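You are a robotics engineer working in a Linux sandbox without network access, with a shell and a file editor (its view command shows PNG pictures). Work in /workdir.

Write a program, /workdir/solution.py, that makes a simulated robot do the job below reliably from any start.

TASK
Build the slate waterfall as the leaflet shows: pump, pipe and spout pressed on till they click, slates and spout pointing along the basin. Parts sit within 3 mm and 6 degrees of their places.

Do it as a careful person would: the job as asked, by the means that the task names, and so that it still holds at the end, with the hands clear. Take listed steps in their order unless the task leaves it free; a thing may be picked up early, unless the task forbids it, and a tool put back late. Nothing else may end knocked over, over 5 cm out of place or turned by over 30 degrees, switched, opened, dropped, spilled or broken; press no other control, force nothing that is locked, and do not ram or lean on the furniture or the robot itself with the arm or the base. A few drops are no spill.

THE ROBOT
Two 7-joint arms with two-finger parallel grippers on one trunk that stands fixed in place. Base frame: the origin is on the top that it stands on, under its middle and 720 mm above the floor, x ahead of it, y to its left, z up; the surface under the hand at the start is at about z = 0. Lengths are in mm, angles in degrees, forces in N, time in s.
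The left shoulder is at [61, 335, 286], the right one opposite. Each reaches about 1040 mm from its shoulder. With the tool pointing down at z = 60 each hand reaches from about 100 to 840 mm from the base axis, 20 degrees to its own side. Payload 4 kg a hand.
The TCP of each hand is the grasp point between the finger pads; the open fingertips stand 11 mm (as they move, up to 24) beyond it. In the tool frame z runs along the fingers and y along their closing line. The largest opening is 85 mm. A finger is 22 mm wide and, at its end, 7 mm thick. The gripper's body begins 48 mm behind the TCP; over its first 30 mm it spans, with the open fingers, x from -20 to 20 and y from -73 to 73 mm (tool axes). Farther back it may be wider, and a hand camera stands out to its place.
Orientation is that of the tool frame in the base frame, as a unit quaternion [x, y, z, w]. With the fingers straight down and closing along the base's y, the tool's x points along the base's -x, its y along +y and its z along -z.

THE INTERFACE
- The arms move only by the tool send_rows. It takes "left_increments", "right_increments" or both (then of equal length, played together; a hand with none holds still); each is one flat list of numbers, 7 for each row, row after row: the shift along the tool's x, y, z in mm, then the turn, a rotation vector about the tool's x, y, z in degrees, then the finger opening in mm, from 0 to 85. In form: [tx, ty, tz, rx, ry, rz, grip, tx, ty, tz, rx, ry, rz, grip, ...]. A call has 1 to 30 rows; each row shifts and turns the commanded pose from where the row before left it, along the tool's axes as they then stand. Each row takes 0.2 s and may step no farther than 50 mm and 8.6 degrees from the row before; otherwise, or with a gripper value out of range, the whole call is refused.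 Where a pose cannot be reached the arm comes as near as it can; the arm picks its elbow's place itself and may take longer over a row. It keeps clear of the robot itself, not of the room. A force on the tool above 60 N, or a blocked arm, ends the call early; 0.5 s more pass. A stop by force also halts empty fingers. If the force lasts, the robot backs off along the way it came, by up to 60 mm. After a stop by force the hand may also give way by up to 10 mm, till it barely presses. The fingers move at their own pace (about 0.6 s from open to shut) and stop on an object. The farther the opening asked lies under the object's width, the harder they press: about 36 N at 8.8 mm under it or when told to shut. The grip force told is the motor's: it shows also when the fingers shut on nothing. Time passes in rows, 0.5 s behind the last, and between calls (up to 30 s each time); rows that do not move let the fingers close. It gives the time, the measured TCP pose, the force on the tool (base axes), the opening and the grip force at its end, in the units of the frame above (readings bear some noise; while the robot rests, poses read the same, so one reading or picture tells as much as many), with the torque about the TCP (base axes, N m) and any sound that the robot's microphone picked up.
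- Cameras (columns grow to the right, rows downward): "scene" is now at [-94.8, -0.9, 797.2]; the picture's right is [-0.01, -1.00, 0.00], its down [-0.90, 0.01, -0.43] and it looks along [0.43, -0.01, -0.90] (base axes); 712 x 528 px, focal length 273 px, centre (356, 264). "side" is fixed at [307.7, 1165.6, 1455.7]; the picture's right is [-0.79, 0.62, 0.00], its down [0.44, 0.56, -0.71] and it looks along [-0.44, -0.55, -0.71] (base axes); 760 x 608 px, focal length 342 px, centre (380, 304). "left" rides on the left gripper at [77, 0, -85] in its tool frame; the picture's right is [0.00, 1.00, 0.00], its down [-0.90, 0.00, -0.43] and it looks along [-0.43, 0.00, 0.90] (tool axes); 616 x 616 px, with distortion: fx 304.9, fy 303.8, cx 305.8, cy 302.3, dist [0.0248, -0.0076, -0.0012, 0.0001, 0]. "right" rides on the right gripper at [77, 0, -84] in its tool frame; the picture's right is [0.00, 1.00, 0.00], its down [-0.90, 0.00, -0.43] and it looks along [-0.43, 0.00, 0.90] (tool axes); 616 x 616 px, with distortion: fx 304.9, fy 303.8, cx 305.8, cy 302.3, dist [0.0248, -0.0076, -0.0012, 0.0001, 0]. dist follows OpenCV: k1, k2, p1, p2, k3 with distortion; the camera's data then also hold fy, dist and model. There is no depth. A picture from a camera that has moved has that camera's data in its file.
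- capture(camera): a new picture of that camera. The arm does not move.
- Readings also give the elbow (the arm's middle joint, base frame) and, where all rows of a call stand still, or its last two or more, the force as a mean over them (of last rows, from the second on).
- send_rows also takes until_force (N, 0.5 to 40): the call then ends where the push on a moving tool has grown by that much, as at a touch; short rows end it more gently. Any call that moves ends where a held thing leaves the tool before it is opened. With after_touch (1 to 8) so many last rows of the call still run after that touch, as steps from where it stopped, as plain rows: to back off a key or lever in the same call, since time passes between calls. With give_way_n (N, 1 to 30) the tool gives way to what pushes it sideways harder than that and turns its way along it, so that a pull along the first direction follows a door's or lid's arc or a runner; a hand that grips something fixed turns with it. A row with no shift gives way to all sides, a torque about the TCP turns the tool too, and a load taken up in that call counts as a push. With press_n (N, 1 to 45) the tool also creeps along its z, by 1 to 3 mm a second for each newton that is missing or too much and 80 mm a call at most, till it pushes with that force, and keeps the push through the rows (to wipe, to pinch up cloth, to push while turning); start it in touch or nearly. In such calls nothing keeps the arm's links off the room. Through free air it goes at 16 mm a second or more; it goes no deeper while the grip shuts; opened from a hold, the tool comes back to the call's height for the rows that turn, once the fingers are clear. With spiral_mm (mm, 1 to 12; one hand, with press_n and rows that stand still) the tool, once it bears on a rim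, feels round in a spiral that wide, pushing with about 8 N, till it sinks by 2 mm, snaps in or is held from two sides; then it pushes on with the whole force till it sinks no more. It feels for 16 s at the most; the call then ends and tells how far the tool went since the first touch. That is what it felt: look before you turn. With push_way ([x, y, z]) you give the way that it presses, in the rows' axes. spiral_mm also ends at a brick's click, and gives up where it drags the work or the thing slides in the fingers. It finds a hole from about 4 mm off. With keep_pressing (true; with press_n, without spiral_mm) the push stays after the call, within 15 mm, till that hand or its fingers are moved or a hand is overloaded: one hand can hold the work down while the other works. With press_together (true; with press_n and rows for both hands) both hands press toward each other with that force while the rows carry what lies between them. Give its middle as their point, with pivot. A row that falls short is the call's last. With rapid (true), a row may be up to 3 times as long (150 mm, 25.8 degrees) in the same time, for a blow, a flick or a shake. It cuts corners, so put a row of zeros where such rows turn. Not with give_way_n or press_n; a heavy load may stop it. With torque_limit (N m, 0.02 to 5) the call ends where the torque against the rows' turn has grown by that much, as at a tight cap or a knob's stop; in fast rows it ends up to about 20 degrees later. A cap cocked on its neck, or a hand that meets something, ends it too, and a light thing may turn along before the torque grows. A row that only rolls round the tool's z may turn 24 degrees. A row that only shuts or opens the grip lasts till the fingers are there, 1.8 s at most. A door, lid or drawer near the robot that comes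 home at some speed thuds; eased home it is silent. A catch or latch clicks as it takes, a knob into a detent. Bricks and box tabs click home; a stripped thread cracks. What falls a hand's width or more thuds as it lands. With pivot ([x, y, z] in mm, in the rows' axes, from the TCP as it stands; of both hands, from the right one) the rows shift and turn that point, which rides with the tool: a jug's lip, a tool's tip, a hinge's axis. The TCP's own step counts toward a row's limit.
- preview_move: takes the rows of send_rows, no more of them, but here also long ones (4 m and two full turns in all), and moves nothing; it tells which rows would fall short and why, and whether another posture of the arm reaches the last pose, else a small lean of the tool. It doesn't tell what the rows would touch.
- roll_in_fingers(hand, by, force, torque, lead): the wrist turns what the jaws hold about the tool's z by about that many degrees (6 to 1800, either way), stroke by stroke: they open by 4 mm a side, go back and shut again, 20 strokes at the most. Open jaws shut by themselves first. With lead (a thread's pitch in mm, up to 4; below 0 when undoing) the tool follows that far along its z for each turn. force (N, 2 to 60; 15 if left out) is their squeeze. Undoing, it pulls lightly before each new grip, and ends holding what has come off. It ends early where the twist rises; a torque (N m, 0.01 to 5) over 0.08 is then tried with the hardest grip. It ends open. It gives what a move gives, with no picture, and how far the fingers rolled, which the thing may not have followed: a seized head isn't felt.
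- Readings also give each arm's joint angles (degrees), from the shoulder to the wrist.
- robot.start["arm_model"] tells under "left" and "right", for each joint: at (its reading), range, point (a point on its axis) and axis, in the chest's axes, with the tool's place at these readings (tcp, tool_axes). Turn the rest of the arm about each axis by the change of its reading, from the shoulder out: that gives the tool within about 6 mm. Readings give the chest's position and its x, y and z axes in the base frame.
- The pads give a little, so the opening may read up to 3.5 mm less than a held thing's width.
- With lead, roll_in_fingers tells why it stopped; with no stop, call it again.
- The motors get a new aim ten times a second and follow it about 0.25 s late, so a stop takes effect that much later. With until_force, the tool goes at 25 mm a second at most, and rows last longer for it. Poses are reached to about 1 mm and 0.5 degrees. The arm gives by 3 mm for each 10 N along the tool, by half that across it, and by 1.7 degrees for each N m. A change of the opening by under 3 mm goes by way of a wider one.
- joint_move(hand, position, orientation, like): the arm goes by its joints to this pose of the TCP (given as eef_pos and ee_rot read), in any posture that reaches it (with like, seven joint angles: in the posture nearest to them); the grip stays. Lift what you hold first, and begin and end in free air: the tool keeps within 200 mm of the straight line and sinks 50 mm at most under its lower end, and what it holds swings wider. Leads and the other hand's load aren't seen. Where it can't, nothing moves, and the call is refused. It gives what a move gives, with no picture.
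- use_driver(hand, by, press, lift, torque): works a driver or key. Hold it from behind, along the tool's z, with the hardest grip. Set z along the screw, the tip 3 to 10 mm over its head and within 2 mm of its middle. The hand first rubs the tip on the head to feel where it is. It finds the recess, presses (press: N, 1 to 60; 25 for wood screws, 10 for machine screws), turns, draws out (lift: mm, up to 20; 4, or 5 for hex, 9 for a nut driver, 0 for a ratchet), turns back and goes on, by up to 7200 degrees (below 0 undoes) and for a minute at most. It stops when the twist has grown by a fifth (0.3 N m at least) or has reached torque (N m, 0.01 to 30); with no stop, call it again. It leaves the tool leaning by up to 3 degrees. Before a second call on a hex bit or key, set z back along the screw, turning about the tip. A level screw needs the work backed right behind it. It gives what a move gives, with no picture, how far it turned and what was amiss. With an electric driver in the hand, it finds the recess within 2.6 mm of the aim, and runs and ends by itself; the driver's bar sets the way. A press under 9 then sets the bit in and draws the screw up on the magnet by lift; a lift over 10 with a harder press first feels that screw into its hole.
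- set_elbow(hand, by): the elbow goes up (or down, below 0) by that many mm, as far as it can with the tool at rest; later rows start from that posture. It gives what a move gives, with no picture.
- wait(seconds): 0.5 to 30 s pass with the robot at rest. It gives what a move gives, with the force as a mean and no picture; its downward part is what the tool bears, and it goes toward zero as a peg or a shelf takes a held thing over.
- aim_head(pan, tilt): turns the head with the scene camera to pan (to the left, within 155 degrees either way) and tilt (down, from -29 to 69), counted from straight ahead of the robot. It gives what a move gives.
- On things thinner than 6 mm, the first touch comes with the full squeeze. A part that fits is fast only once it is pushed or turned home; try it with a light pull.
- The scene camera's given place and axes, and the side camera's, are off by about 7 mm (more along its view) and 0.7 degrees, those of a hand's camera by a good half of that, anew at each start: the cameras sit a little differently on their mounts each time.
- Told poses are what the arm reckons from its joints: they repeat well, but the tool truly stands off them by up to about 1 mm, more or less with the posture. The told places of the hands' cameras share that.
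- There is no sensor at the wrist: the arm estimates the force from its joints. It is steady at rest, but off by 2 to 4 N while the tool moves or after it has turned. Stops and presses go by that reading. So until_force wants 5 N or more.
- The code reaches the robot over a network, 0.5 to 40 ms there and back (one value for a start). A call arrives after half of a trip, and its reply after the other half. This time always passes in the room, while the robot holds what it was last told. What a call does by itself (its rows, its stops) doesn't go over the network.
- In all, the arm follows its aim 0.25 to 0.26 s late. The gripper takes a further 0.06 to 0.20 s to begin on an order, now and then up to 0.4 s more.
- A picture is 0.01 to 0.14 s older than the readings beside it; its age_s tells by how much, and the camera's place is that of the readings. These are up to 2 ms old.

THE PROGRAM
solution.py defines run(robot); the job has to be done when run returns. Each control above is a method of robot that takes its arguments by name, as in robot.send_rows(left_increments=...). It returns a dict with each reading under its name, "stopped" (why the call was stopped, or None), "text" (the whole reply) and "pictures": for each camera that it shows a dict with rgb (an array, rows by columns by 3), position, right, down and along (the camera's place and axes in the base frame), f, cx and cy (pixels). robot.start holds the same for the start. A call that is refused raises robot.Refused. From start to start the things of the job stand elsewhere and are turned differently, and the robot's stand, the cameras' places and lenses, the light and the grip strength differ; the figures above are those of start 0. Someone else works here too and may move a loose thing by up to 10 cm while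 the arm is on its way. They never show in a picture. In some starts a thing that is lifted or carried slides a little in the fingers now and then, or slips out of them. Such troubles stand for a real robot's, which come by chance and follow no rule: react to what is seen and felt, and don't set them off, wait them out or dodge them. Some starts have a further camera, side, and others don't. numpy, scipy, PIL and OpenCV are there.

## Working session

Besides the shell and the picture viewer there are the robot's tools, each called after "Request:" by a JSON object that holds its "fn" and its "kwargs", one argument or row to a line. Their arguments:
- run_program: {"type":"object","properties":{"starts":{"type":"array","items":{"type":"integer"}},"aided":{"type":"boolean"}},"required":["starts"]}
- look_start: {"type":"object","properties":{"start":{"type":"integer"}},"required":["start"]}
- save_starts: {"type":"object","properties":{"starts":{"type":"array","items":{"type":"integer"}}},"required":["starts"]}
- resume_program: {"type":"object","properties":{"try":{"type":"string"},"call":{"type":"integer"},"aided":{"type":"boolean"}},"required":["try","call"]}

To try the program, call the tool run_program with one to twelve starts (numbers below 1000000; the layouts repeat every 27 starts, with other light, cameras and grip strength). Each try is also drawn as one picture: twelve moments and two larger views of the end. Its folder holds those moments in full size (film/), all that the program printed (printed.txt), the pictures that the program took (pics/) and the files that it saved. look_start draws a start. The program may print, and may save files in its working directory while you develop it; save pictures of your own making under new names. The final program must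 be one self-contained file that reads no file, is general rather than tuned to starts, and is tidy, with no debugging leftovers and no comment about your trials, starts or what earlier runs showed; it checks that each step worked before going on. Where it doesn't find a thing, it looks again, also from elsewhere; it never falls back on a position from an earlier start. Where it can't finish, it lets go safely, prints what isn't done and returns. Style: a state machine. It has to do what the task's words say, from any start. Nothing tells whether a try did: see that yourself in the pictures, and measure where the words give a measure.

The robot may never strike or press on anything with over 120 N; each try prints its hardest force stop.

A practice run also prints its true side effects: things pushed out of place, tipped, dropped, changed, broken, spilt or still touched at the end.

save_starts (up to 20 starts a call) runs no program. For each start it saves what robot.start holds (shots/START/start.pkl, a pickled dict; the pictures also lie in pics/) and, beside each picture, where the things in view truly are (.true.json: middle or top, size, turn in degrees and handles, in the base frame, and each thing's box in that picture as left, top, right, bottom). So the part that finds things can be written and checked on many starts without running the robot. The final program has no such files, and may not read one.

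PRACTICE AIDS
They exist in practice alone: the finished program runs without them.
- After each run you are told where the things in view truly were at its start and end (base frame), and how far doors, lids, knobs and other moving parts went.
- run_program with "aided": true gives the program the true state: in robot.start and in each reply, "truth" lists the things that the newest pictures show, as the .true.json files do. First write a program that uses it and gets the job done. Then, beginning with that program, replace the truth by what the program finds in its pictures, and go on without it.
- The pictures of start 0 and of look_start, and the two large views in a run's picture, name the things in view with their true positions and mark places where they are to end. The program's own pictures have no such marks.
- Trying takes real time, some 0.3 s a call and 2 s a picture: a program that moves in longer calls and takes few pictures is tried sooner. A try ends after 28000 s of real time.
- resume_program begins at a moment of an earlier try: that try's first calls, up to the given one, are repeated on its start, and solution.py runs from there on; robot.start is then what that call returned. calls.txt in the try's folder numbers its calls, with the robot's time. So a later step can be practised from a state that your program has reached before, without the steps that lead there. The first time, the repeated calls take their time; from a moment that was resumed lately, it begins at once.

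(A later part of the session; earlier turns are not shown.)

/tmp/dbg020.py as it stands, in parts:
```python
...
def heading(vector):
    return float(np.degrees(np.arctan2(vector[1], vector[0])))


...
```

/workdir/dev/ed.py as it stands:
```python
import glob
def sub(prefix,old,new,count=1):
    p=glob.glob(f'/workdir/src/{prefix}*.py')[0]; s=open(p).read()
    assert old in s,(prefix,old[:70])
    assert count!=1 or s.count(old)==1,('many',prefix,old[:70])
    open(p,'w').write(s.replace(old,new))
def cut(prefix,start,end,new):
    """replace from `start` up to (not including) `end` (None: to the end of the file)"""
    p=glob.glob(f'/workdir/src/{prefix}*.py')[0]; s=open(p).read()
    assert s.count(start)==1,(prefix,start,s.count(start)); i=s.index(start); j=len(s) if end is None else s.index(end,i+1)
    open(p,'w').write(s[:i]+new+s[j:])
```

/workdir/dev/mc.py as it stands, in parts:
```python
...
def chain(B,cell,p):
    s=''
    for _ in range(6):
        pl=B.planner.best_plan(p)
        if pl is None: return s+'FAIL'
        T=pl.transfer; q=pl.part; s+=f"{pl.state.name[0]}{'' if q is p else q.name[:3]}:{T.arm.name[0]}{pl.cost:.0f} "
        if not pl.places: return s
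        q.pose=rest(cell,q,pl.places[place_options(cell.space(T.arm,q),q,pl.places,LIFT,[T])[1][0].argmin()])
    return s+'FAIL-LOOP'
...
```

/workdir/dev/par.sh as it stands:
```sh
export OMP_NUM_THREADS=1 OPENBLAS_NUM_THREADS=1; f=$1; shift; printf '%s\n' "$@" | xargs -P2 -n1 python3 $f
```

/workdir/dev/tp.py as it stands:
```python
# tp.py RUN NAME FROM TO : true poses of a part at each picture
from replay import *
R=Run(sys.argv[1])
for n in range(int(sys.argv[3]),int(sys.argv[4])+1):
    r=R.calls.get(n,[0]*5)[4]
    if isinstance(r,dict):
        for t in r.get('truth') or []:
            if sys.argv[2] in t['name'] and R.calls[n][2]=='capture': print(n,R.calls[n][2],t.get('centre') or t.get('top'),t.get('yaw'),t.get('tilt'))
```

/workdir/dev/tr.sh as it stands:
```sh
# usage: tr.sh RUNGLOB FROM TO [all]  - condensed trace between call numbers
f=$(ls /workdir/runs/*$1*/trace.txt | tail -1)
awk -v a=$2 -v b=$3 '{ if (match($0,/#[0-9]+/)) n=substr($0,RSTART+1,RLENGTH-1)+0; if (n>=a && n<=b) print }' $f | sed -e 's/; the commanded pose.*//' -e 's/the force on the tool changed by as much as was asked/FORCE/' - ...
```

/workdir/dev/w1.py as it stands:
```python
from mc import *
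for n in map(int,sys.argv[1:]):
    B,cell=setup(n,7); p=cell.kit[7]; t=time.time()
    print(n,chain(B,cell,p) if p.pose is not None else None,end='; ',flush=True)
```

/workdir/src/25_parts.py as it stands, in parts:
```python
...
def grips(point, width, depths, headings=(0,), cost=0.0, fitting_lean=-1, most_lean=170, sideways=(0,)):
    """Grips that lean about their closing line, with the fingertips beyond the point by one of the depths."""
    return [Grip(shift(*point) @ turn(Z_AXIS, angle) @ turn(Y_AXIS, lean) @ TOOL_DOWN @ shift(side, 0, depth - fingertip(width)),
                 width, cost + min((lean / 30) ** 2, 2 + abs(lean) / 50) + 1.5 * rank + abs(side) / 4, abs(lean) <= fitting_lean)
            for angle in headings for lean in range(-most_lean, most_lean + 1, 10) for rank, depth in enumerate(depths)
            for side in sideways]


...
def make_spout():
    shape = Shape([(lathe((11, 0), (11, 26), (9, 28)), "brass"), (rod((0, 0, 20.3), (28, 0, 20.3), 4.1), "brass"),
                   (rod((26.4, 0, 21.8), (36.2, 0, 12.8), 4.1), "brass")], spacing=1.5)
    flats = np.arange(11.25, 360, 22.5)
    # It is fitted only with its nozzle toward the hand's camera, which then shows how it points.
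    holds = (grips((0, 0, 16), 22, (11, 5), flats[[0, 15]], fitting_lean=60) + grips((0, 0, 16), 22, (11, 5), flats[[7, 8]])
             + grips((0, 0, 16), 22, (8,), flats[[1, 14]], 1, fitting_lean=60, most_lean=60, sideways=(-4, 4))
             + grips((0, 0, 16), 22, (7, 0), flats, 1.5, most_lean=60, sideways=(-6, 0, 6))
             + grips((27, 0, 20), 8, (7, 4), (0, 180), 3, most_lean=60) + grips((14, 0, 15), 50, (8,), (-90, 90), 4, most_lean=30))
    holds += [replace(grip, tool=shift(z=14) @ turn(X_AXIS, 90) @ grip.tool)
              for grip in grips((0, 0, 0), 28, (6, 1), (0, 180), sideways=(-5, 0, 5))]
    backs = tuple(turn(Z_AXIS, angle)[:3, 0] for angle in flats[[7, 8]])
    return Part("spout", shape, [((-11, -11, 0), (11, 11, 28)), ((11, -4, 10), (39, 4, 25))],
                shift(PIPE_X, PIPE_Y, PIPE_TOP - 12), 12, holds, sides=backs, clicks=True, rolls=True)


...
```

Request:
{"fn": "run_program", "kwargs": {
  "starts": [705,732,744,746,726,741,739,724,725,728,733,743],
  "aided": true
}}

```text
start 705: the program ran to its end; ended at 900 s after 481 calls; force stops 0; side effects: none; picture: runs/028_start705/film.png
truly, at the start (base frame, mm): filter block middle [209.0, 419.0, 27.0], turned -54.0 degrees; basin grate middle [402.0, 345.0, 22.0], turned -90.0 degrees; long slate middle [263.0, -205.0, 20.0], turned -90.0 degrees; medium slate middle [347.0, -188.0, 21.0], turned -90.0 degrees; short slate middle [430.0, -203.0, 21.0], turned 62.0 degrees; potted button fern middle [340.0, -287.0, 56.0], turned -102.0 degrees; potted button fern middle [429.0, -76.0, 56.0], turned -101.0 degrees; water pump middle [179.0, 308.0, 25.0], turned -16.0 degrees; riser pipe middle [272.0, 415.0, 75.0], turned -90.0 degrees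; brass spout middle [385.0, -427.0, 14.0], turned 9.0 degrees; waterfall basin middle [347.0, 110.0, 38.0], turned -90.0 degrees; wooden shirt tray middle [565.0, -25.0, 609.0], turned -90.0 degrees; folded yellow t-shirt middle [566.0, -25.0, 616.0], turned -91.0 degrees; slate waterfall board middle [347.0, 25.0, 16.0], turned -90.0 degrees; folded yellow t-shirt middle [568.0, -28.0, 637.0], turned -89.0 degrees; slate waterfall leaflet middle [601.0, -117.0, 133.0], turned -91.0 degrees
truly, at the end (base frame, mm): filter block middle [365.0, 122.0, 35.0], turned -90.0 degrees; basin grate middle [347.0, 109.0, 70.0], turned -90.0 degrees; long slate middle [365.0, 121.0, 91.0], turned -90.0 degrees; medium slate middle [365.0, 138.0, 112.0], turned -90.0 degrees; short slate middle [365.0, 152.0, 134.0], turned -90.0 degrees; potted button fern middle [307.0, 48.0, 83.0], turned -127.0 degrees; potted button fern middle [307.0, 168.0, 83.0], turned -40.0 degrees; riser pipe middle [365.0, 165.0, 111.0], turned -163.0 degrees; brass spout middle [365.0, 151.0, 177.0], turned -90.0 degrees; plant guide card middle [-76.0, -781.0, 109.0], turned -158.0 degrees; planting stick middle [-17.0, -879.0, 159.0], turned -158.0 degrees; crumpled paper towel middle [-58.0, -876.0, 129.0], turned -168.0 degrees; clip jar middle [-40.0, -868.0, 123.0], turned 88.0 degrees; paper napkin middle [-95.0, -808.0, 40.0], its own corners [[-15.0, -719.0, 40.0], [-185.0, -727.0, 40.0], [-176.0, -897.0, 40.0], [-6.0, -888.0, 40.0]], 100% lying open; kitchen scale middle [270.0, 670.0, 169.0], turned -90.0 degrees; plastic beaker middle [-221.0, -844.0, 81.0], turned 180.0 degrees
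truly, parts that move: dial turns from 0 (shut) to 355 (open) degrees: 0 at the start, 0 to 0 on the way, 0 at the end; kitchen scale tare button slides from 0 (shut) to 2 (open) mm: -0 at the start, -0 to -0 on the way, -0 at the end; saucers drawer slides from 0 (shut) to 270 (open) mm: 0 at the start, 0 to 0 on the way, 0 at the end
#481 The waterfall is built.
#481 t=900 pics=148 cpu=163 real=1745

start 732: the program ran to its end; ended at 852 s after 458 calls; force stops 0; side effects: none; picture: runs/028_start732/film.png
truly, at the start (base frame, mm): filter block middle [209.0, 419.0, 27.0], turned -54.0 degrees; basin grate middle [402.0, 345.0, 22.0], turned -90.0 degrees; long slate middle [263.0, -205.0, 20.0], turned -90.0 degrees; medium slate middle [347.0, -188.0, 21.0], turned -90.0 degrees; short slate middle [430.0, -203.0, 21.0], turned 62.0 degrees; potted button fern middle [340.0, -287.0, 56.0], turned -102.0 degrees; potted button fern middle [429.0, -76.0, 56.0], turned -101.0 degrees; water pump middle [179.0, 308.0, 25.0], turned -16.0 degrees; riser pipe middle [272.0, 415.0, 75.0], turned -90.0 degrees; brass spout middle [385.0, -427.0, 14.0], turned 9.0 degrees; plant guide card middle [383.0, -771.0, 109.0], turned 172.0 degrees; planting stick middle [426.0, -889.0, 159.0], turned -143.0 degrees; long tweezers middle [415.0, -892.0, 165.0], turned -142.0 degrees; paper napkin middle [373.0, -825.0, 40.0], its own corners [[458.0, -740.0, 40.0], [288.0, -740.0, 40.0], [288.0, -910.0, 40.0], [458.0, -910.0, 40.0]], 100% lying open; clip jar lid middle [317.0, -865.0, 159.0], turned to 220.0 degrees (shut 0.0, open 220.0); clip jar middle [402.0, -883.0, 123.0], turned 78.0 degrees
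truly, at the end (base frame, mm): filter block middle [366.0, 122.0, 35.0], turned -90.0 degrees; basin grate middle [348.0, 109.0, 70.0], turned -90.0 degrees; long slate middle [365.0, 121.0, 91.0], turned -90.0 degrees; medium slate middle [366.0, 138.0, 112.0], turned -90.0 degrees; short slate middle [365.0, 153.0, 134.0], turned -90.0 degrees; potted button fern middle [308.0, 48.0, 83.0], turned -117.0 degrees; potted button fern middle [308.0, 168.0, 83.0], turned -28.0 degrees; water pump middle [365.0, 165.0, 38.0], turned 90.0 degrees; riser pipe middle [365.0, 165.0, 111.0], turned -150.0 degrees; brass spout middle [365.0, 151.0, 177.0], turned -90.0 degrees; plant guide card middle [-76.0, -781.0, 109.0], turned -158.0 degrees; clip jar lid middle [-126.0, -865.0, 159.0], turned to 220.0 degrees (shut 0.0, open 220.0); long tweezers middle [-28.0, -879.0, 165.0], turned -159.0 degrees; planting stick middle [-17.0, -879.0, 159.0], turned -158.0 degrees; crumpled paper towel middle [-58.0, -876.0, 129.0], turned -168.0 degrees; clip jar middle [-40.0, -868.0, 123.0], turned 88.0 degrees
truly, parts that move: clip jar lid turns from 0 (shut) to 220 (open) degrees: 220 at the start, 220 to 220 on the way, 220 at the end; dial turns from 0 (shut) to 355 (open) degrees: 0 at the start, 0 to 0 on the way, 0 at the end; saucers drawer slides from 0 (shut) to 270 (open) mm: 0 at the start, 0 to 0 on the way, 0 at the end; kitchen scale tare button slides from 0 (shut) to 2 (open) mm: -0 at the start, -0 to -0 on the way, -0 at the end
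#458 The waterfall is built.
#458 t=852 pics=141 cpu=152 real=1654

start 744: the program ran to its end; ended at 945 s after 497 calls; force stops 0; side effects: none; picture: runs/028_start744/film.png
truly, at the start (base frame, mm): filter block middle [208.0, 350.0, 27.0], turned 54.0 degrees; basin grate middle [402.0, 345.0, 22.0], turned -90.0 degrees; long slate middle [263.0, -205.0, 20.0], turned -90.0 degrees; medium slate middle [447.0, -145.0, 21.0], turned -96.0 degrees; short slate middle [180.0, -309.0, 17.0], turned -28.0 degrees; potted button fern middle [429.0, -420.0, 46.0], turned 91.0 degrees; potted button fern middle [438.0, -46.0, 56.0], turned 7.0 degrees; water pump middle [214.0, 435.0, 30.0], turned -56.0 degrees; riser pipe middle [272.0, 415.0, 75.0], turned -90.0 degrees; brass spout middle [415.0, -354.0, 24.0], turned 83.0 degrees; wooden shirt tray middle [565.0, -25.0, 609.0], turned -90.0 degrees; waterfall basin middle [347.0, 110.0, 38.0], turned -90.0 degrees; folded yellow t-shirt middle [566.0, -25.0, 616.0], turned -91.0 degrees; folded yellow t-shirt middle [568.0, -28.0, 637.0], turned -89.0 degrees; slate waterfall leaflet middle [602.0, -115.0, 133.0], turned -90.0 degrees; slate waterfall board middle [347.0, 25.0, 16.0], turned -90.0 degrees
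truly, at the end (base frame, mm): basin grate middle [348.0, 109.0, 70.0], turned -90.0 degrees; long slate middle [365.0, 121.0, 91.0], turned -90.0 degrees; medium slate middle [365.0, 137.0, 112.0], turned -90.0 degrees; short slate middle [366.0, 153.0, 134.0], turned -90.0 degrees; potted button fern middle [308.0, 48.0, 83.0], turned -156.0 degrees; potted button fern middle [308.0, 168.0, 83.0], turned 76.0 degrees; water pump middle [365.0, 165.0, 38.0], turned -90.0 degrees; riser pipe middle [365.0, 165.0, 111.0], turned 160.0 degrees; brass spout middle [365.0, 151.0, 177.0], turned -90.0 degrees; plant guide card middle [-75.0, -781.0, 109.0], turned -158.0 degrees; clip jar lid middle [-125.0, -865.0, 159.0], turned to 220.0 degrees (shut 0.0, open 220.0); crumpled paper towel middle [-57.0, -876.0, 129.0], turned -168.0 degrees; clip jar middle [-39.0, -868.0, 123.0], turned 88.0 degrees; paper napkin middle [-95.0, -808.0, 40.0], its own corners [[-15.0, -719.0, 40.0], [-184.0, -728.0, 40.0], [-175.0, -897.0, 40.0], [-6.0, -888.0, 40.0]], 100% lying open; kitchen scale middle [270.0, 670.0, 169.0], turned -90.0 degrees; plastic beaker middle [-221.0, -844.0, 81.0], turned -180.0 degrees
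truly, parts that move: clip jar lid turns from 0 (shut) to 220 (open) degrees: 220 at the start, 220 to 220 on the way, 220 at the end; kitchen scale tare button slides from 0 (shut) to 2 (open) mm: -0 at the start, -0 to -0 on the way, -0 at the end; saucers drawer slides from 0 (shut) to 270 (open) mm: 0 at the start, 0 to 0 on the way, 0 at the end; dial turns from 0 (shut) to 355 (open) degrees: 0 at the start, 0 to 0 on the way, 0 at the end; clip jar clip turns from 0 (shut) to 150 (open) degrees: 150 at the start, 150 to 150 on the way, 150 at the end
#96 PICK: the pump did not sit well in the fingers
#497 The waterfall is built.
#497 t=945 pics=146 cpu=168 real=1892

start 746: the program ran to its end; ended at 859 s after 463 calls; force stops 0; side effects: none; picture: runs/028_start746/film.png
truly, at the start (base frame, mm): filter block middle [299.0, 322.0, 27.0], turned 23.0 degrees; basin grate middle [402.0, 345.0, 22.0], turned -90.0 degrees; long slate middle [263.0, -205.0, 20.0], turned -90.0 degrees; medium slate middle [373.0, -247.0, 21.0], turned 90.0 degrees; short slate middle [446.0, -111.0, 21.0], turned 111.0 degrees; potted button fern middle [223.0, -309.0, 56.0], turned 11.0 degrees; potted button fern middle [444.0, -214.0, 56.0], turned 96.0 degrees; water pump middle [173.0, 355.0, 20.0], turned -179.0 degrees; riser pipe middle [272.0, 415.0, 75.0], turned -90.0 degrees; brass spout middle [278.0, -395.0, 24.0], turned -139.0 degrees; waterfall basin middle [347.0, 110.0, 38.0], turned -90.0 degrees; wooden shirt tray middle [565.0, -25.0, 609.0], turned -90.0 degrees; folded yellow t-shirt middle [566.0, -25.0, 616.0], turned -91.0 degrees; slate waterfall board middle [347.0, 25.0, 16.0], turned -90.0 degrees; folded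 yellow t-shirt middle [568.0, -28.0, 637.0], turned -89.0 degrees; slate waterfall leaflet middle [603.0, -133.0, 133.0], turned -89.0 degrees
truly, at the end (base frame, mm): basin grate middle [348.0, 109.0, 70.0], turned -90.0 degrees; long slate middle [364.0, 121.0, 91.0], turned -90.0 degrees; medium slate middle [365.0, 137.0, 112.0], turned -90.0 degrees; short slate middle [365.0, 153.0, 134.0], turned -90.0 degrees; potted button fern middle [308.0, 168.0, 83.0], turned -158.0 degrees; potted button fern middle [308.0, 48.0, 83.0], turned 116.0 degrees; riser pipe middle [365.0, 165.0, 111.0], turned 141.0 degrees; brass spout middle [365.0, 151.0, 177.0], turned -90.0 degrees; plant guide card middle [-76.0, -781.0, 109.0], turned -158.0 degrees; planting stick middle [-17.0, -879.0, 159.0], turned -158.0 degrees; crumpled paper towel middle [-58.0, -876.0, 129.0], turned -168.0 degrees; clip jar middle [-40.0, -868.0, 123.0], turned 88.0 degrees; paper napkin middle [-95.0, -808.0, 40.0], its own corners [[-15.0, -719.0, 40.0], [-185.0, -727.0, 40.0], [-176.0, -897.0, 40.0], [-6.0, -888.0, 40.0]], 100% lying open; kitchen scale middle [270.0, 670.0, 169.0], turned -90.0 degrees; plastic beaker middle [-221.0, -844.0, 81.0], turned 180.0 degrees; saucers drawer middle [205.0, 759.0, 15.0], slid to 0.0 (shut 0.0, open 270.0)
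truly, parts that move: dial turns from 0 (shut) to 355 (open) degrees: 0 at the start, 0 to 0 on the way, 0 at the end; clip jar lid turns from 0 (shut) to 220 (open) degrees: 220 at the start, 220 to 220 on the way, 220 at the end; kitchen scale tare button slides from 0 (shut) to 2 (open) mm: -0 at the start, -0 to -0 on the way, -0 at the end; saucers drawer slides from 0 (shut) to 270 (open) mm: 0 at the start, 0 to 0 on the way, 0 at the end
#77 CARRY: the pump slipped out of the fingers
#463 The waterfall is built.
#463 t=859 pics=138 cpu=141 real=1703

start 726: the program ran to its end; ended at 896 s after 476 calls; force stops 0; side effects: none; picture: runs/028_start726/film.png
truly, at the start (base frame, mm): filter block middle [189.0, 442.0, 22.0], turned -80.0 degrees; basin grate middle [402.0, 345.0, 22.0], turned -90.0 degrees; long slate middle [263.0, -205.0, 20.0], turned -90.0 degrees; medium slate middle [347.0, -188.0, 21.0], turned -90.0 degrees; short slate middle [454.0, -106.0, 21.0], turned -93.0 degrees; potted button fern middle [456.0, -350.0, 56.0], turned -27.0 degrees; potted button fern middle [189.0, -357.0, 46.0], turned -6.0 degrees; water pump middle [187.0, 256.0, 20.0], turned -95.0 degrees; riser pipe middle [272.0, 415.0, 75.0], turned -90.0 degrees; brass spout middle [362.0, -397.0, 24.0], turned -1.0 degrees; wooden shirt tray middle [565.0, -25.0, 609.0], turned -90.0 degrees; folded yellow t-shirt middle [566.0, -25.0, 616.0], turned -91.0 degrees; folded yellow t-shirt middle [568.0, -28.0, 637.0], turned -89.0 degrees; waterfall basin middle [347.0, 110.0, 38.0], turned -90.0 degrees; slate waterfall leaflet middle [602.0, -115.0, 133.0], turned -90.0 degrees; slate waterfall board middle [347.0, 25.0, 16.0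], turned -90.0 degrees
truly, at the end (base frame, mm): filter block middle [365.0, 122.0, 35.0], turned -90.0 degrees; basin grate middle [346.0, 109.0, 70.0], turned -90.0 degrees; long slate middle [365.0, 120.0, 91.0], turned -90.0 degrees; medium slate middle [366.0, 138.0, 112.0], turned -90.0 degrees; short slate middle [365.0, 152.0, 134.0], turned -91.0 degrees; potted button fern middle [307.0, 168.0, 83.0], turned -153.0 degrees; potted button fern middle [306.0, 48.0, 83.0], turned -35.0 degrees; water pump middle [365.0, 165.0, 38.0], turned -90.0 degrees; riser pipe middle [365.0, 165.0, 111.0], turned 144.0 degrees; brass spout middle [365.0, 151.0, 177.0], turned -90.0 degrees; plant guide card middle [-76.0, -781.0, 109.0], turned -158.0 degrees; clip jar middle [-40.0, -868.0, 123.0], turned 88.0 degrees; paper napkin middle [-95.0, -808.0, 40.0], its own corners [[-15.0, -719.0, 40.0], [-185.0, -727.0, 40.0], [-176.0, -897.0, 40.0], [-6.0, -888.0, 40.0]], 100% lying open; kitchen scale middle [270.0, 670.0, 169.0], turned -90.0 degrees; saucers drawer middle [205.0, 759.0, 15.0], slid to 0.0 (shut 0.0, open 270.0)
truly, parts that move: dial turns from 0 (shut) to 355 (open) degrees: 0 at the start, 0 to 0 on the way, 0 at the end; clip jar lid turns from 0 (shut) to 220 (open) degrees: 220 at the start, 220 to 220 on the way, 220 at the end; saucers drawer slides from 0 (shut) to 270 (open) mm: 0 at the start, 0 to 0 on the way, 0 at the end; kitchen scale tare button slides from 0 (shut) to 2 (open) mm: -0 at the start, -0 to -0 on the way, -0 at the end
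#286 PICK: the medium slate slipped out of the fingers
#476 The waterfall is built.
#476 t=896 pics=144 cpu=179 real=1765

start 741: the program ran to its end; ended at 751 s after 417 calls; force stops 0; side effects: none; picture: runs/028_start741/film.png
truly, at the start (base frame, mm): filter block middle [767.0, -184.0, -23.0], turned -106.0 degrees; basin grate middle [945.0, -402.0, -18.0], turned -180.0 degrees; long slate middle [323.0, -170.0, -25.0], turned 158.0 degrees; medium slate middle [658.0, -174.0, -29.0], turned -15.0 degrees; short slate middle [413.0, -385.0, -19.0], turned -14.0 degrees; potted button fern middle [184.0, -337.0, 6.0], turned 18.0 degrees; potted button fern middle [295.0, -445.0, 16.0], turned 167.0 degrees; water pump middle [688.0, -469.0, -10.0], turned -88.0 degrees; riser pipe middle [1015.0, -272.0, 35.0], turned -180.0 degrees; brass spout middle [311.0, -313.0, -16.0], turned -65.0 degrees; slate waterfall board middle [625.0, -347.0, -24.0], turned -180.0 degrees; waterfall basin middle [710.0, -347.0, -2.0], turned -180.0 degrees; slate waterfall leaflet middle [485.0, -602.0, 93.0], turned 180.0 degrees; wooden shirt tray middle [575.0, -565.0, 569.0], turned -180.0 degrees
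truly, at the end (base frame, mm): filter block middle [723.0, -365.0, -5.0], turned 180.0 degrees; basin grate middle [710.0, -348.0, 30.0], turned 180.0 degrees; long slate middle [720.0, -366.0, 51.0], turned 180.0 degrees; medium slate middle [737.0, -366.0, 72.0], turned -180.0 degrees; short slate middle [754.0, -366.0, 94.0], turned -180.0 degrees; potted button fern middle [770.0, -307.0, 43.0], turned 110.0 degrees; potted button fern middle [650.0, -307.0, 43.0], turned -176.0 degrees; water pump middle [765.0, -365.0, -2.0], turned 0.0 degrees; riser pipe middle [765.0, -365.0, 71.0], turned 161.0 degrees; brass spout middle [751.0, -365.0, 137.0], turned 180.0 degrees; slate waterfall leaflet middle [485.0, -602.0, 93.0], turned 180.0 degrees; slate waterfall board middle [625.0, -347.0, -24.0], turned 180.0 degrees
truly, parts that move: dial turns from 0 (shut) to 355 (open) degrees: 0 at the start, 0 to 0 on the way, 0 at the end; kitchen scale tare button slides from 0 (shut) to 2 (open) mm: -0 at the start, -0 to -0 on the way, -0 at the end; clip jar lid turns from 0 (shut) to 220 (open) degrees: 220 at the start, 220 to 220 on the way, 220 at the end
#318 PICK: the first fern did not sit well in the fingers
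#417 The waterfall is built.
#417 t=751 pics=134 cpu=139 real=1585

start 739: the program ran to its end; ended at 931 s after 482 calls; force stops 0; side effects: none; picture: runs/028_start739/film.png
truly, at the start (base frame, mm): filter block middle [177.0, 380.0, 27.0], turned -42.0 degrees; basin grate middle [352.0, 345.0, 22.0], turned -90.0 degrees; long slate middle [213.0, -205.0, 20.0], turned -90.0 degrees; medium slate middle [297.0, -188.0, 21.0], turned -90.0 degrees; short slate middle [410.0, -371.0, 21.0], turned -108.0 degrees; potted button fern middle [160.0, -348.0, 56.0], turned 154.0 degrees; potted button fern middle [396.0, -152.0, 56.0], turned 61.0 degrees; water pump middle [122.0, 52.0, 20.0], turned -116.0 degrees; riser pipe middle [222.0, 415.0, 75.0], turned -90.0 degrees; brass spout middle [307.0, -392.0, 24.0], turned 20.0 degrees; yellow t-shirt middle [560.0, 279.0, 32.0], its own corners (two of the hem, then the upper outer ends) [[481.0, 275.0, 1.0], [553.0, 283.0, 1.0], [609.0, 181.0, 1.0], [505.0, 356.0, 1.0]], the middle of its top edge [644.0, 257.0, 5.0], 20% lying open; kitchen timer middle [510.0, 600.0, 177.0], turned -90.0 degrees; dial middle [510.0, 600.0, 208.0], turned to 0.0 degrees (shut 0.0, open 355.0); slate waterfall leaflet middle [552.0, -115.0, 133.0], turned -90.0 degrees; waterfall basin middle [297.0, 110.0, 38.0], turned -90.0 degrees; slate waterfall board middle [297.0, 25.0, 16.0], turned -90.0 degrees
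truly, at the end (base frame, mm): filter block middle [316.0, 122.0, 35.0], turned -90.0 degrees; basin grate middle [297.0, 109.0, 70.0], turned -90.0 degrees; long slate middle [315.0, 121.0, 91.0], turned -90.0 degrees; medium slate middle [316.0, 138.0, 112.0], turned -90.0 degrees; short slate middle [316.0, 154.0, 134.0], turned -90.0 degrees; potted button fern middle [257.0, 48.0, 83.0], turned -24.0 degrees; potted button fern middle [258.0, 169.0, 83.0], turned 106.0 degrees; water pump middle [315.0, 165.0, 38.0], turned -90.0 degrees; riser pipe middle [315.0, 165.0, 111.0], turned 154.0 degrees; brass spout middle [315.0, 151.0, 177.0], turned -90.0 degrees; plant guide card middle [-125.0, -781.0, 109.0], turned -158.0 degrees; long tweezers middle [-78.0, -879.0, 165.0], turned -159.0 degrees; clip jar lid middle [-175.0, -865.0, 159.0], turned to 220.0 degrees (shut 0.0, open 220.0); kitchen scale middle [220.0, 670.0, 169.0], turned -90.0 degrees; clip jar middle [-89.0, -868.0, 123.0], turned 88.0 degrees; crumpled paper towel middle [-107.0, -876.0, 129.0], turned -168.0 degrees
truly, parts that move: dial turns from 0 (shut) to 355 (open) degrees: 0 at the start, 0 to 0 on the way, 0 at the end; kitchen scale tare button slides from 0 (shut) to 2 (open) mm: -0 at the start, -0 to -0 on the way, -0 at the end; clip jar lid turns from 0 (shut) to 220 (open) degrees: 220 at the start, 220 to 220 on the way, 220 at the end; saucers drawer slides from 0 (shut) to 270 (open) mm: 0 at the start, 0 to 0 on the way, 0 at the end; clip jar clip turns from 0 (shut) to 150 (open) degrees: 150 at the start, 150 to 150 on the way, 150 at the end
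#482 The waterfall is built.
#482 t=931 pics=139 cpu=148 real=1766

start 724: the program ran to its end; ended at 670 s after 370 calls; force stops 0; side effects: none; picture: runs/028_start724/film.png
truly, at the start (base frame, mm): filter block middle [729.0, -457.0, -13.0], turned 23.0 degrees; basin grate middle [945.0, -402.0, -18.0], turned -180.0 degrees; long slate middle [395.0, -263.0, -20.0], turned 180.0 degrees; medium slate middle [412.0, -347.0, -19.0], turned -180.0 degrees; short slate middle [550.0, -390.0, -19.0], turned 94.0 degrees; potted button fern middle [248.0, -225.0, 16.0], turned 89.0 degrees; potted button fern middle [258.0, -447.0, 16.0], turned -174.0 degrees; water pump middle [756.0, -164.0, -20.0], turned -165.0 degrees; brass spout middle [384.0, -163.0, -26.0], turned 67.0 degrees; slate waterfall leaflet middle [485.0, -602.0, 93.0], turned 180.0 degrees; slate waterfall board middle [625.0, -347.0, -24.0], turned 180.0 degrees
truly, at the end (base frame, mm): filter block middle [722.0, -366.0, -5.0], turned 0.0 degrees; basin grate middle [710.0, -347.0, 30.0], turned -180.0 degrees; long slate middle [721.0, -366.0, 51.0], turned -180.0 degrees; medium slate middle [737.0, -365.0, 72.0], turned -180.0 degrees; short slate middle [755.0, -365.0, 94.0], turned -180.0 degrees; potted button fern middle [770.0, -307.0, 43.0], turned 167.0 degrees; potted button fern middle [649.0, -307.0, 43.0], turned -133.0 degrees; water pump middle [765.0, -365.0, -2.0], turned 179.0 degrees; brass spout middle [751.0, -365.0, 137.0], turned 180.0 degrees; slate waterfall leaflet middle [485.0, -602.0, 93.0], turned 180.0 degrees; slate waterfall board middle [625.0, -347.0, -24.0], turned 180.0 degrees
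truly, parts that move: dial turns from 0 (shut) to 355 (open) degrees: 0 at the start, 0 to 0 on the way, 0 at the end; saucers drawer slides from 0 (shut) to 270 (open) mm: 0 at the start, 0 to 0 on the way, 0 at the end; kitchen scale tare button slides from 0 (shut) to 2 (open) mm: -0 at the start, -0 to -0 on the way, -0 at the end
#370 The waterfall is built.
#370 t=670 pics=127 cpu=129 real=1404

start 725: the program ran to its end; ended at 1042 s after 513 calls; force stops 0; side effects: none; picture: runs/028_start725/film.png
truly, at the start (base frame, mm): filter block middle [181.0, 209.0, 17.0], turned -120.0 degrees; basin grate middle [402.0, 345.0, 22.0], turned -90.0 degrees; long slate middle [263.0, -205.0, 20.0], turned -90.0 degrees; medium slate middle [383.0, -211.0, 21.0], turned 102.0 degrees; short slate middle [433.0, -99.0, 21.0], turned -82.0 degrees; potted button fern middle [410.0, -418.0, 46.0], turned 117.0 degrees; potted button fern middle [158.0, -358.0, 24.0], turned 110.0 degrees; water pump middle [183.0, 417.0, 25.0], turned -75.0 degrees; riser pipe middle [272.0, 415.0, 75.0], turned -90.0 degrees; brass spout middle [193.0, -241.0, 14.0], turned -64.0 degrees; slate waterfall leaflet middle [602.0, -115.0, 133.0], turned -90.0 degrees; waterfall basin middle [347.0, 110.0, 38.0], turned -90.0 degrees; wooden shirt tray middle [565.0, -25.0, 609.0], turned -90.0 degrees; folded yellow t-shirt middle [566.0, -25.0, 616.0], turned -91.0 degrees; slate waterfall board middle [347.0, 25.0, 16.0], turned -90.0 degrees; folded yellow t-shirt middle [568.0, -28.0, 637.0], turned -89.0 degrees
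truly, at the end (base frame, mm): filter block middle [365.0, 123.0, 35.0], turned -90.0 degrees; basin grate middle [347.0, 109.0, 70.0], turned -90.0 degrees; long slate middle [366.0, 121.0, 91.0], turned -90.0 degrees; medium slate middle [365.0, 138.0, 112.0], turned -90.0 degrees; short slate middle [365.0, 154.0, 134.0], turned -90.0 degrees; potted button fern middle [307.0, 169.0, 83.0], turned 0.0 degrees; potted button fern middle [307.0, 48.0, 83.0], turned -120.0 degrees; water pump middle [365.0, 165.0, 38.0], turned 90.0 degrees; riser pipe middle [365.0, 165.0, 111.0], turned 141.0 degrees; brass spout middle [365.0, 151.0, 177.0], turned -90.0 degrees; plant guide card middle [-75.0, -781.0, 109.0], turned -158.0 degrees; planting stick middle [-17.0, -879.0, 159.0], turned -158.0 degrees; clip jar middle [-39.0, -868.0, 123.0], turned 88.0 degrees; paper napkin middle [-95.0, -808.0, 40.0], its own corners [[-15.0, -719.0, 40.0], [-184.0, -728.0, 40.0], [-175.0, -897.0, 40.0], [-6.0, -888.0, 40.0]], 100% lying open; kitchen scale middle [270.0, 670.0, 169.0], turned -90.0 degrees; saucers drawer middle [205.0, 759.0, 15.0], slid to 0.0 (shut 0.0, open 270.0)
truly, parts that move: dial turns from 0 (shut) to 355 (open) degrees: 0 at the start, 0 to 0 on the way, 0 at the end; clip jar lid turns from 0 (shut) to 220 (open) degrees: 220 at the start, 220 to 220 on the way, 220 at the end; kitchen scale tare button slides from 0 (shut) to 2 (open) mm: -0 at the start, -0 to -0 on the way, -0 at the end; saucers drawer slides from 0 (shut) to 270 (open) mm: 0 at the start, 0 to 0 on the way, 0 at the end
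#513 The waterfall is built.
#513 t=1042 pics=145 cpu=220 real=1933

start 728: the program ran to its end; ended at 825 s after 447 calls; force stops 0; side effects: none; picture: runs/028_start728/film.png
truly, at the start (base frame, mm): filter block middle [242.0, 347.0, 27.0], turned -6.0 degrees; basin grate middle [402.0, 345.0, 22.0], turned -90.0 degrees; long slate middle [263.0, -205.0, 20.0], turned -90.0 degrees; medium slate middle [347.0, -188.0, 21.0], turned -90.0 degrees; short slate middle [466.0, -92.0, 21.0], turned 89.0 degrees; potted button fern middle [352.0, -437.0, 41.0], turned 47.0 degrees; potted button fern middle [465.0, -350.0, 56.0], turned 9.0 degrees; water pump middle [179.0, 294.0, 20.0], turned -63.0 degrees; riser pipe middle [272.0, 415.0, 75.0], turned -90.0 degrees; brass spout middle [245.0, -416.0, 14.0], turned 126.0 degrees; waterfall basin middle [347.0, 110.0, 38.0], turned -90.0 degrees; wooden shirt tray middle [565.0, -25.0, 609.0], turned -90.0 degrees; slate waterfall board middle [347.0, 25.0, 16.0], turned -90.0 degrees; folded yellow t-shirt middle [566.0, -25.0, 616.0], turned -91.0 degrees; slate waterfall leaflet middle [602.0, -115.0, 133.0], turned -90.0 degrees; folded yellow t-shirt middle [568.0, -28.0, 637.0], turned -89.0 degrees
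truly, at the end (base frame, mm): filter block middle [365.0, 121.0, 35.0], turned 90.0 degrees; basin grate middle [347.0, 110.0, 70.0], turned -90.0 degrees; long slate middle [366.0, 120.0, 91.0], turned -90.0 degrees; medium slate middle [364.0, 137.0, 112.0], turned -90.0 degrees; short slate middle [365.0, 153.0, 134.0], turned -90.0 degrees; potted button fern middle [307.0, 49.0, 83.0], turned 178.0 degrees; potted button fern middle [307.0, 169.0, 83.0], turned -116.0 degrees; water pump middle [365.0, 165.0, 38.0], turned -90.0 degrees; riser pipe middle [365.0, 165.0, 111.0], turned 142.0 degrees; brass spout middle [366.0, 151.0, 177.0], turned -86.0 degrees; plant guide card middle [-76.0, -781.0, 109.0], turned -158.0 degrees; clip jar lid middle [-126.0, -865.0, 159.0], turned to 220.0 degrees (shut 0.0, open 220.0); long tweezers middle [-28.0, -879.0, 165.0], turned -159.0 degrees; planting stick middle [-17.0, -879.0, 159.0], turned -158.0 degrees; crumpled paper towel middle [-58.0, -876.0, 129.0], turned -168.0 degrees; clip jar middle [-40.0, -868.0, 123.0], turned 88.0 degrees
truly, parts that move: dial turns from 0 (shut) to 355 (open) degrees: 0 at the start, 0 to 0 on the way, 0 at the end; clip jar lid turns from 0 (shut) to 220 (open) degrees: 220 at the start, 220 to 220 on the way, 220 at the end; saucers drawer slides from 0 (shut) to 270 (open) mm: 0 at the start, 0 to 0 on the way, 0 at the end; kitchen scale tare button slides from 0 (shut) to 2 (open) mm: -0 at the start, -0 to -0 on the way, -0 at the end
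#447 The waterfall is built.
#447 t=825 pics=135 cpu=133 real=1620

start 733: the program ran to its end; ended at 775 s after 437 calls; force stops 0; side effects: none; picture: runs/028_start733/film.png
truly, at the start (base frame, mm): filter block middle [208.0, 385.0, 27.0], turned -4.0 degrees; basin grate middle [402.0, 345.0, 22.0], turned -90.0 degrees; long slate middle [177.0, -64.0, 10.0], turned -85.0 degrees; medium slate middle [347.0, -188.0, 21.0], turned -90.0 degrees; short slate middle [399.0, -410.0, 19.0], turned 146.0 degrees; potted button fern middle [374.0, -278.0, 56.0], turned -117.0 degrees; potted button fern middle [208.0, -309.0, 56.0], turned 82.0 degrees; water pump middle [173.0, 104.0, 20.0], turned 154.0 degrees; riser pipe middle [272.0, 415.0, 75.0], turned -90.0 degrees; brass spout middle [456.0, -4.0, 24.0], turned -101.0 degrees; wooden shirt tray middle [565.0, -25.0, 609.0], turned -90.0 degrees; waterfall basin middle [347.0, 110.0, 38.0], turned -90.0 degrees; folded yellow t-shirt middle [566.0, -25.0, 616.0], turned -91.0 degrees; folded yellow t-shirt middle [568.0, -28.0, 637.0], turned -89.0 degrees; slate waterfall leaflet middle [602.0, -115.0, 133.0], turned -90.0 degrees; slate waterfall board middle [347.0, 25.0, 16.0], turned -90.0 degrees
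truly, at the end (base frame, mm): filter block middle [365.0, 122.0, 35.0], turned -90.0 degrees; basin grate middle [347.0, 109.0, 70.0], turned -90.0 degrees; long slate middle [365.0, 121.0, 91.0], turned -90.0 degrees; medium slate middle [365.0, 137.0, 112.0], turned -90.0 degrees; short slate middle [365.0, 153.0, 134.0], turned -90.0 degrees; potted button fern middle [307.0, 168.0, 83.0], turned -3.0 degrees; potted button fern middle [308.0, 48.0, 83.0], turned 76.0 degrees; riser pipe middle [365.0, 165.0, 111.0], turned 143.0 degrees; brass spout middle [365.0, 151.0, 177.0], turned -90.0 degrees; plant guide card middle [-76.0, -781.0, 109.0], turned -158.0 degrees; planting stick middle [-17.0, -879.0, 159.0], turned -158.0 degrees; clip jar middle [-40.0, -868.0, 123.0], turned 88.0 degrees; paper napkin middle [-95.0, -808.0, 40.0], its own corners [[-15.0, -719.0, 40.0], [-185.0, -727.0, 40.0], [-176.0, -897.0, 40.0], [-6.0, -888.0, 40.0]], 100% lying open; kitchen scale middle [270.0, 670.0, 169.0], turned -90.0 degrees; plastic beaker middle [-221.0, -844.0, 81.0], turned 180.0 degrees; saucers drawer middle [205.0, 759.0, 15.0], slid to 0.0 (shut 0.0, open 270.0)
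truly, parts that move: dial turns from 0 (shut) to 355 (open) degrees: 0 at the start, 0 to 0 on the way, 0 at the end; clip jar lid turns from 0 (shut) to 220 (open) degrees: 220 at the start, 220 to 220 on the way, 220 at the end; saucers drawer slides from 0 (shut) to 270 (open) mm: 0 at the start, 0 to 0 on the way, 0 at the end; kitchen scale tare button slides from 0 (shut) to 2 (open) mm: -0 at the start, -0 to -0 on the way, -0 at the end
#437 The waterfall is built.
#437 t=775 pics=140 cpu=152 real=1556

start 743: the program ran to its end; ended at 862 s after 453 calls; force stops 0; side effects: none; picture: runs/028_start743/film.png
truly, at the start (base frame, mm): filter block middle [186.0, 133.0, 22.0], turned -123.0 degrees; basin grate middle [402.0, 345.0, 22.0], turned -90.0 degrees; long slate middle [263.0, -205.0, 20.0], turned -90.0 degrees; medium slate middle [347.0, -188.0, 21.0], turned -90.0 degrees; short slate middle [178.0, -254.0, 17.0], turned -21.0 degrees; potted button fern middle [177.0, -163.0, 46.0], turned -82.0 degrees; potted button fern middle [453.0, -343.0, 56.0], turned 32.0 degrees; water pump middle [464.0, 89.0, 30.0], turned 73.0 degrees; riser pipe middle [272.0, 415.0, 75.0], turned -90.0 degrees; brass spout middle [277.0, -419.0, 14.0], turned 139.0 degrees; waterfall basin middle [347.0, 110.0, 38.0], turned -90.0 degrees; wooden shirt tray middle [565.0, -25.0, 609.0], turned -90.0 degrees; folded yellow t-shirt middle [566.0, -25.0, 616.0], turned -91.0 degrees; slate waterfall board middle [347.0, 25.0, 16.0], turned -90.0 degrees; folded yellow t-shirt middle [568.0, -28.0, 637.0], turned -89.0 degrees; slate waterfall leaflet middle [602.0, -115.0, 133.0], turned -90.0 degrees
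truly, at the end (base frame, mm): filter block middle [365.0, 122.0, 35.0], turned -90.0 degrees; basin grate middle [348.0, 109.0, 70.0], turned -90.0 degrees; long slate middle [365.0, 120.0, 91.0], turned -90.0 degrees; medium slate middle [366.0, 137.0, 112.0], turned -90.0 degrees; short slate middle [365.0, 154.0, 134.0], turned -90.0 degrees; potted button fern middle [307.0, 48.0, 83.0], turned 7.0 degrees; potted button fern middle [308.0, 168.0, 83.0], turned -98.0 degrees; water pump middle [365.0, 165.0, 38.0], turned 90.0 degrees; riser pipe middle [365.0, 165.0, 111.0], turned 141.0 degrees; brass spout middle [365.0, 151.0, 177.0], turned -90.0 degrees; plant guide card middle [-75.0, -781.0, 109.0], turned -158.0 degrees; clip jar lid middle [-125.0, -865.0, 159.0], turned to 220.0 degrees (shut 0.0, open 220.0); crumpled paper towel middle [-57.0, -876.0, 129.0], turned -168.0 degrees; clip jar middle [-39.0, -868.0, 123.0], turned 88.0 degrees; paper napkin middle [-95.0, -808.0, 40.0], its own corners [[-15.0, -719.0, 40.0], [-184.0, -728.0, 40.0], [-175.0, -897.0, 40.0], [-6.0, -888.0, 40.0]], 100% lying open; kitchen scale middle [270.0, 670.0, 169.0], turned -90.0 degrees
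truly, parts that move: dial turns from 0 (shut) to 355 (open) degrees: 0 at the start, 0 to 0 on the way, 0 at the end; clip jar lid turns from 0 (shut) to 220 (open) degrees: 220 at the start, 220 to 220 on the way, 220 at the end; saucers drawer slides from 0 (shut) to 270 (open) mm: 0 at the start, 0 to 0 on the way, 0 at the end; kitchen scale tare button slides from 0 (shut) to 2 (open) mm: -0 at the start, -0 to -0 on the way, -0 at the end; clip jar clip turns from 0 (shut) to 150 (open) degrees: 150 at the start, 150 to 150 on the way, 150 at the end
#453 The waterfall is built.
#453 t=862 pics=135 cpu=145 real=1695
```

```bash
cd /workdir/dev; grep -n "spout #" ../runs/028_start728/trace.txt | cut -d' ' -f1-3 | xargs; a=$(grep "PICK spout" ../runs/028_start728/trace.txt | tail -1 | sed 's/.*#\([0-9]*\).*/\1/'); bash tr.sh 028_start728 $a $((a+32)) all | grep -E "plan|held|UF12|sighting|w2[0-4]|place|left " | grep -v "joint\|pic" | cut -c1-140;  python3 tp.py 028_start728 spout $a $((a+32)) | awk '{printf "%s:%s/%s ", $1,$6,$7}'; echo; bash tr.sh 028_start744 80 100 all | grep -v "joint\|pic" | cut -c1-140;  bash tr.sh 028_start741 304 324 all | grep -v "joint\|pic" | cut -c1-140
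```

```text
511:LOCATE spout #330 518:PLAN spout #335 520:PICK spout #335 535:CARRY spout #348 538:AIM spout #350 549:LOWER spout #355 567:PRESS spout #367 568:RELEASE spout #367 571:VERIFY spout #369 578:CHOOSE spout #373
  sighting spout 0.64 [252.8,-427.6,-0.8] yaw 126.1 tilt 0.0
  plan spout left aside 0 cost 4.0 w 22 open 40.0 tool [7.8,-5.2,30.1] yaw 146.2 tilt 160.0
#345 s l UF12 -> [253.8,-418.2,29.9] F[1.1,2.0,3.1] w40.0  
#346 s l  -> [253.8,-418.4,30.2] F[0.8,1.6,3.7] w22.0  
#347 s l  -> [253.7,-418.8,76.1] F[1.8,1.6,-2.8] w22.0  
  held 0.51 moved [0.1,-3.2,-0.2,-7.4,0.0,20.5]
  held 0.47 moved [-0.0,-0.0,-0.0,-0.0,-0.0,0.0]
#352 s l  -> [337.2,140.5,223.2] F[-0.4,2.8,-0.4] w22.4  
  held 0.46 moved [-0.0,-0.0,-0.0,-0.0,0.0,0.0]
#354 s l  -> [403.1,133.1,222.9] F[-0.9,2.2,-1.4] w22.4  
  held 0.48 moved [0.0,-0.0,0.0,-0.0,0.0,0.0]
#356 s l  -> [363.0,156.3,223.1] F[-0.5,2.8,-1.7] w22.4  
  held 0.48 moved [-0.0,-0.0,-0.0,-0.0,-0.0,0.0]
#358 s l  -> [362.5,156.7,208.4] F[-0.8,0.5,-2.1] w22.4  
#359 s l UF12 -> [362.4,156.3,205.1] F[0.1,1.2,0.8] w22.4 stopped in row 5: FORCE
  held 0.51 moved [0.0,0.0,0.0,0.0,0.0,-0.0]
  left 12.3
#361 s l  -> [362.5,156.4,209.7] F[2.4,0.2,-0.8] w22.4  
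#362 s l  -> [362.6,156.5,209.6] F[0.7,0.9,0.1] w22.4  
#363 s l UF12 -> [363.0,155.5,204.9] F[0.4,0.6,1.1] w22.4 stopped in row 5: FORCE
  held 0.44 moved [0.0,-0.0,0.0,-0.0,-0.0,-0.0]
  left 12.1
#365 s l  -> [362.9,155.6,209.8] F[0.6,-0.3,0.1] w22.4  
#366 s l  -> [362.7,157.9,209.4] F[1.0,-0.1,0.1] w22.4  
#367 s l UF12 -> [363.4,158.6,193.4] F[-1.2,2.4,6.4] w22.4  ['heard: snap']
335:126.0/0 343:126.0/0 348:108.0/1 351:-86.0/1 353:-86.0/1 355:-86.0/1 357:-87.0/1 360:-86.0/2 364:-86.0/4 
  sighting pump 0.72 [214.4,435.6,8.5] yaw -56.2 tilt 0.0
PLAN pump #80 t=207
  plan pump right aside 0 cost 3.4 w 34 open 52.0 tool [5.3,0.0,34.6] yaw 180.0 tilt 160.0
PICK pump #80 t=207
#81 s r  -> [-59.9,-597.7,309.9] F[0.7,-1.1,2.3] w52.1  
#89 s r  -> [225.9,418.9,83.7] F[-0.5,-0.6,3.0] w52.1  
#90 s r UF12 -> [217.8,431.5,44.3] F[0.0,-0.7,1.6] w52.1  
#91 s r  -> [217.9,431.5,44.5] F[0.7,-0.1,1.8] w33.9  
#92 s r  -> [217.7,431.0,88.9] F[-0.1,-1.5,-1.9] w33.9  
  held 0.83 moved [-5.7,0.0,5.5,-0.0,-0.1,0.0]
#94 s r UF12 -> [216.4,433.7,49.0] F[0.0,2.1,0.6] w33.9  
#95 s r  -> [216.7,434.2,49.8] F[0.2,2.9,-0.5] w43.1  
#96 s r  -> [224.7,421.9,87.1] F[-0.1,2.8,0.3] w43.1  
!! PICK: the pump did not sit well in the fingers
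RECOVER pump #96 t=244
CHOOSE pump #96 t=244
LOCATE pump #96 t=244
  sighting first fern 0.74 [183.2,-337.1,-38.6] yaw 129.2 tilt 0.0
PLAN first fern #307 t=550
  plan first fern right aside 1 cost 1.7 w 39 open 57.0 tool [-8.0,0.0,46.8] yaw 180.0 tilt 150.0
PICK first fern #307 t=550
#308 s r  -> [227.9,-231.7,64.5] F[-0.8,1.4,-1.5] w56.8  
#311 s r  -> [224.6,-318.0,72.7] F[0.3,2.6,0.8] w56.8  
#312 s r UF12 -> [191.6,-333.4,9.8] F[-1.0,-1.1,-2.0] w56.8  
#313 s r  -> [191.4,-333.5,9.6] F[-0.7,-0.3,-2.9] w38.8  
#314 s r  -> [191.2,-333.3,55.0] F[-1.6,-0.9,-1.9] w38.4  
  held 0.75 moved [4.4,0.0,7.8,-0.0,0.1,0.2]
#316 s r UF12 -> [191.3,-333.3,18.2] F[2.5,0.0,1.8] w38.0  
#317 s r  -> [191.1,-333.1,17.1] F[2.3,0.0,-1.1] w47.1  
#318 s r  -> [221.1,-320.2,74.5] F[-0.6,-0.4,-1.2] w47.1  
!! PICK: the first fern did not sit well in the fingers
RECOVER first fern #318 t=575
CHOOSE first fern #318 t=575
LOCATE first fern #318 t=575
  sighting first fern 0.74 [183.6,-336.5,-38.9] yaw -10.2 tilt 0.0
PLAN first fern #322 t=579
  plan first fern right aside 1 cost 1.6 w 39 open 57.0 tool [-8.0,0.0,46.8] yaw 180.0 tilt 150.0
PICK first fern #322 t=579
#323 s r  -> [168.5,-336.1,134.4] F[1.7,0.0,-1.0] w57.2  
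```

```bash
cd /workdir/dev; python3 - <<'E'
from ed import *
sub('25','flats[[0, 15]], fitting_lean=60) + grips((0, 0, 16), 22, (11, 5), flats[[7, 8]])','flats[[7, 8]], fitting_lean=60) + grips((0, 0, 16), 22, (11, 5), flats[[0, 15]])')
sub('25','flats[[1, 14]]','flats[[6, 9]]')
s=open('mc.py').read().replace('{pl.cost:.0f} "','{pl.cost:.0f}w{T.width:.0f}h{heading(T.tool[:3,0]):.0f} "'); open('mc.py','w').write(s)
E
bash par.sh w1.py $(seq 0 26) 2>&1 | tail; echo; grep -h "plan spout" ../runs/028*/trace.txt | awk '{print $5,$9,$(NF-2)}' | xargs
```

```text
0 P:l1w22h11 ; 1 P:l2w22h-11 ; 2 P:l1w22h11 ; 4 P:l4w22h11 ; 3 P:r6w50h-90 P:r2w22h11 ; 5 P:r4w22h34 ; 6 P:r5w22h-34 ; 7 P:l2w22h11 ; 8 P:l2w22h11 ; 9 P:l5w22h-34 ; 11 P:l2w22h11 ; 12 P:r6w22h11 ; 10 P:l5w22h-124 P:l1w22h11 ; 13 P:l1w22h11 ; 14 P:l5w22h-34 ; 16 P:l5w22h-34 ; 15 P:r6w22h-124 P:l3w22h11 ; 17 P:r6w8h180 P:l1w22h11 ; 18 P:l1w22h11 ; 19 P:l2w22h11 ; 20 P:l3w22h-11 ; 21 P:r2w22h-11 ; 22 P:r4w22h-11 ; 23 P:l5w22h11 ; 24 P:r6w22h56 P:l1w22h11 ; 25 P:l2w22h11 ; 26 P:l4w22h-34 ; 
1 50 -90.0 0 22 -168.8 0 22 168.8 0 22 -168.8 1 22 56.3 0 22 168.8 0 22 146.2 1 50 -90.0 0 22 -168.8 0 22 -168.8 1 22 -123.8 0 22 -168.8 0 22 -168.8 0 22 146.2 1 22 -123.8 0 22 -168.8 1 8 180.0 0 22 -168.8
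```

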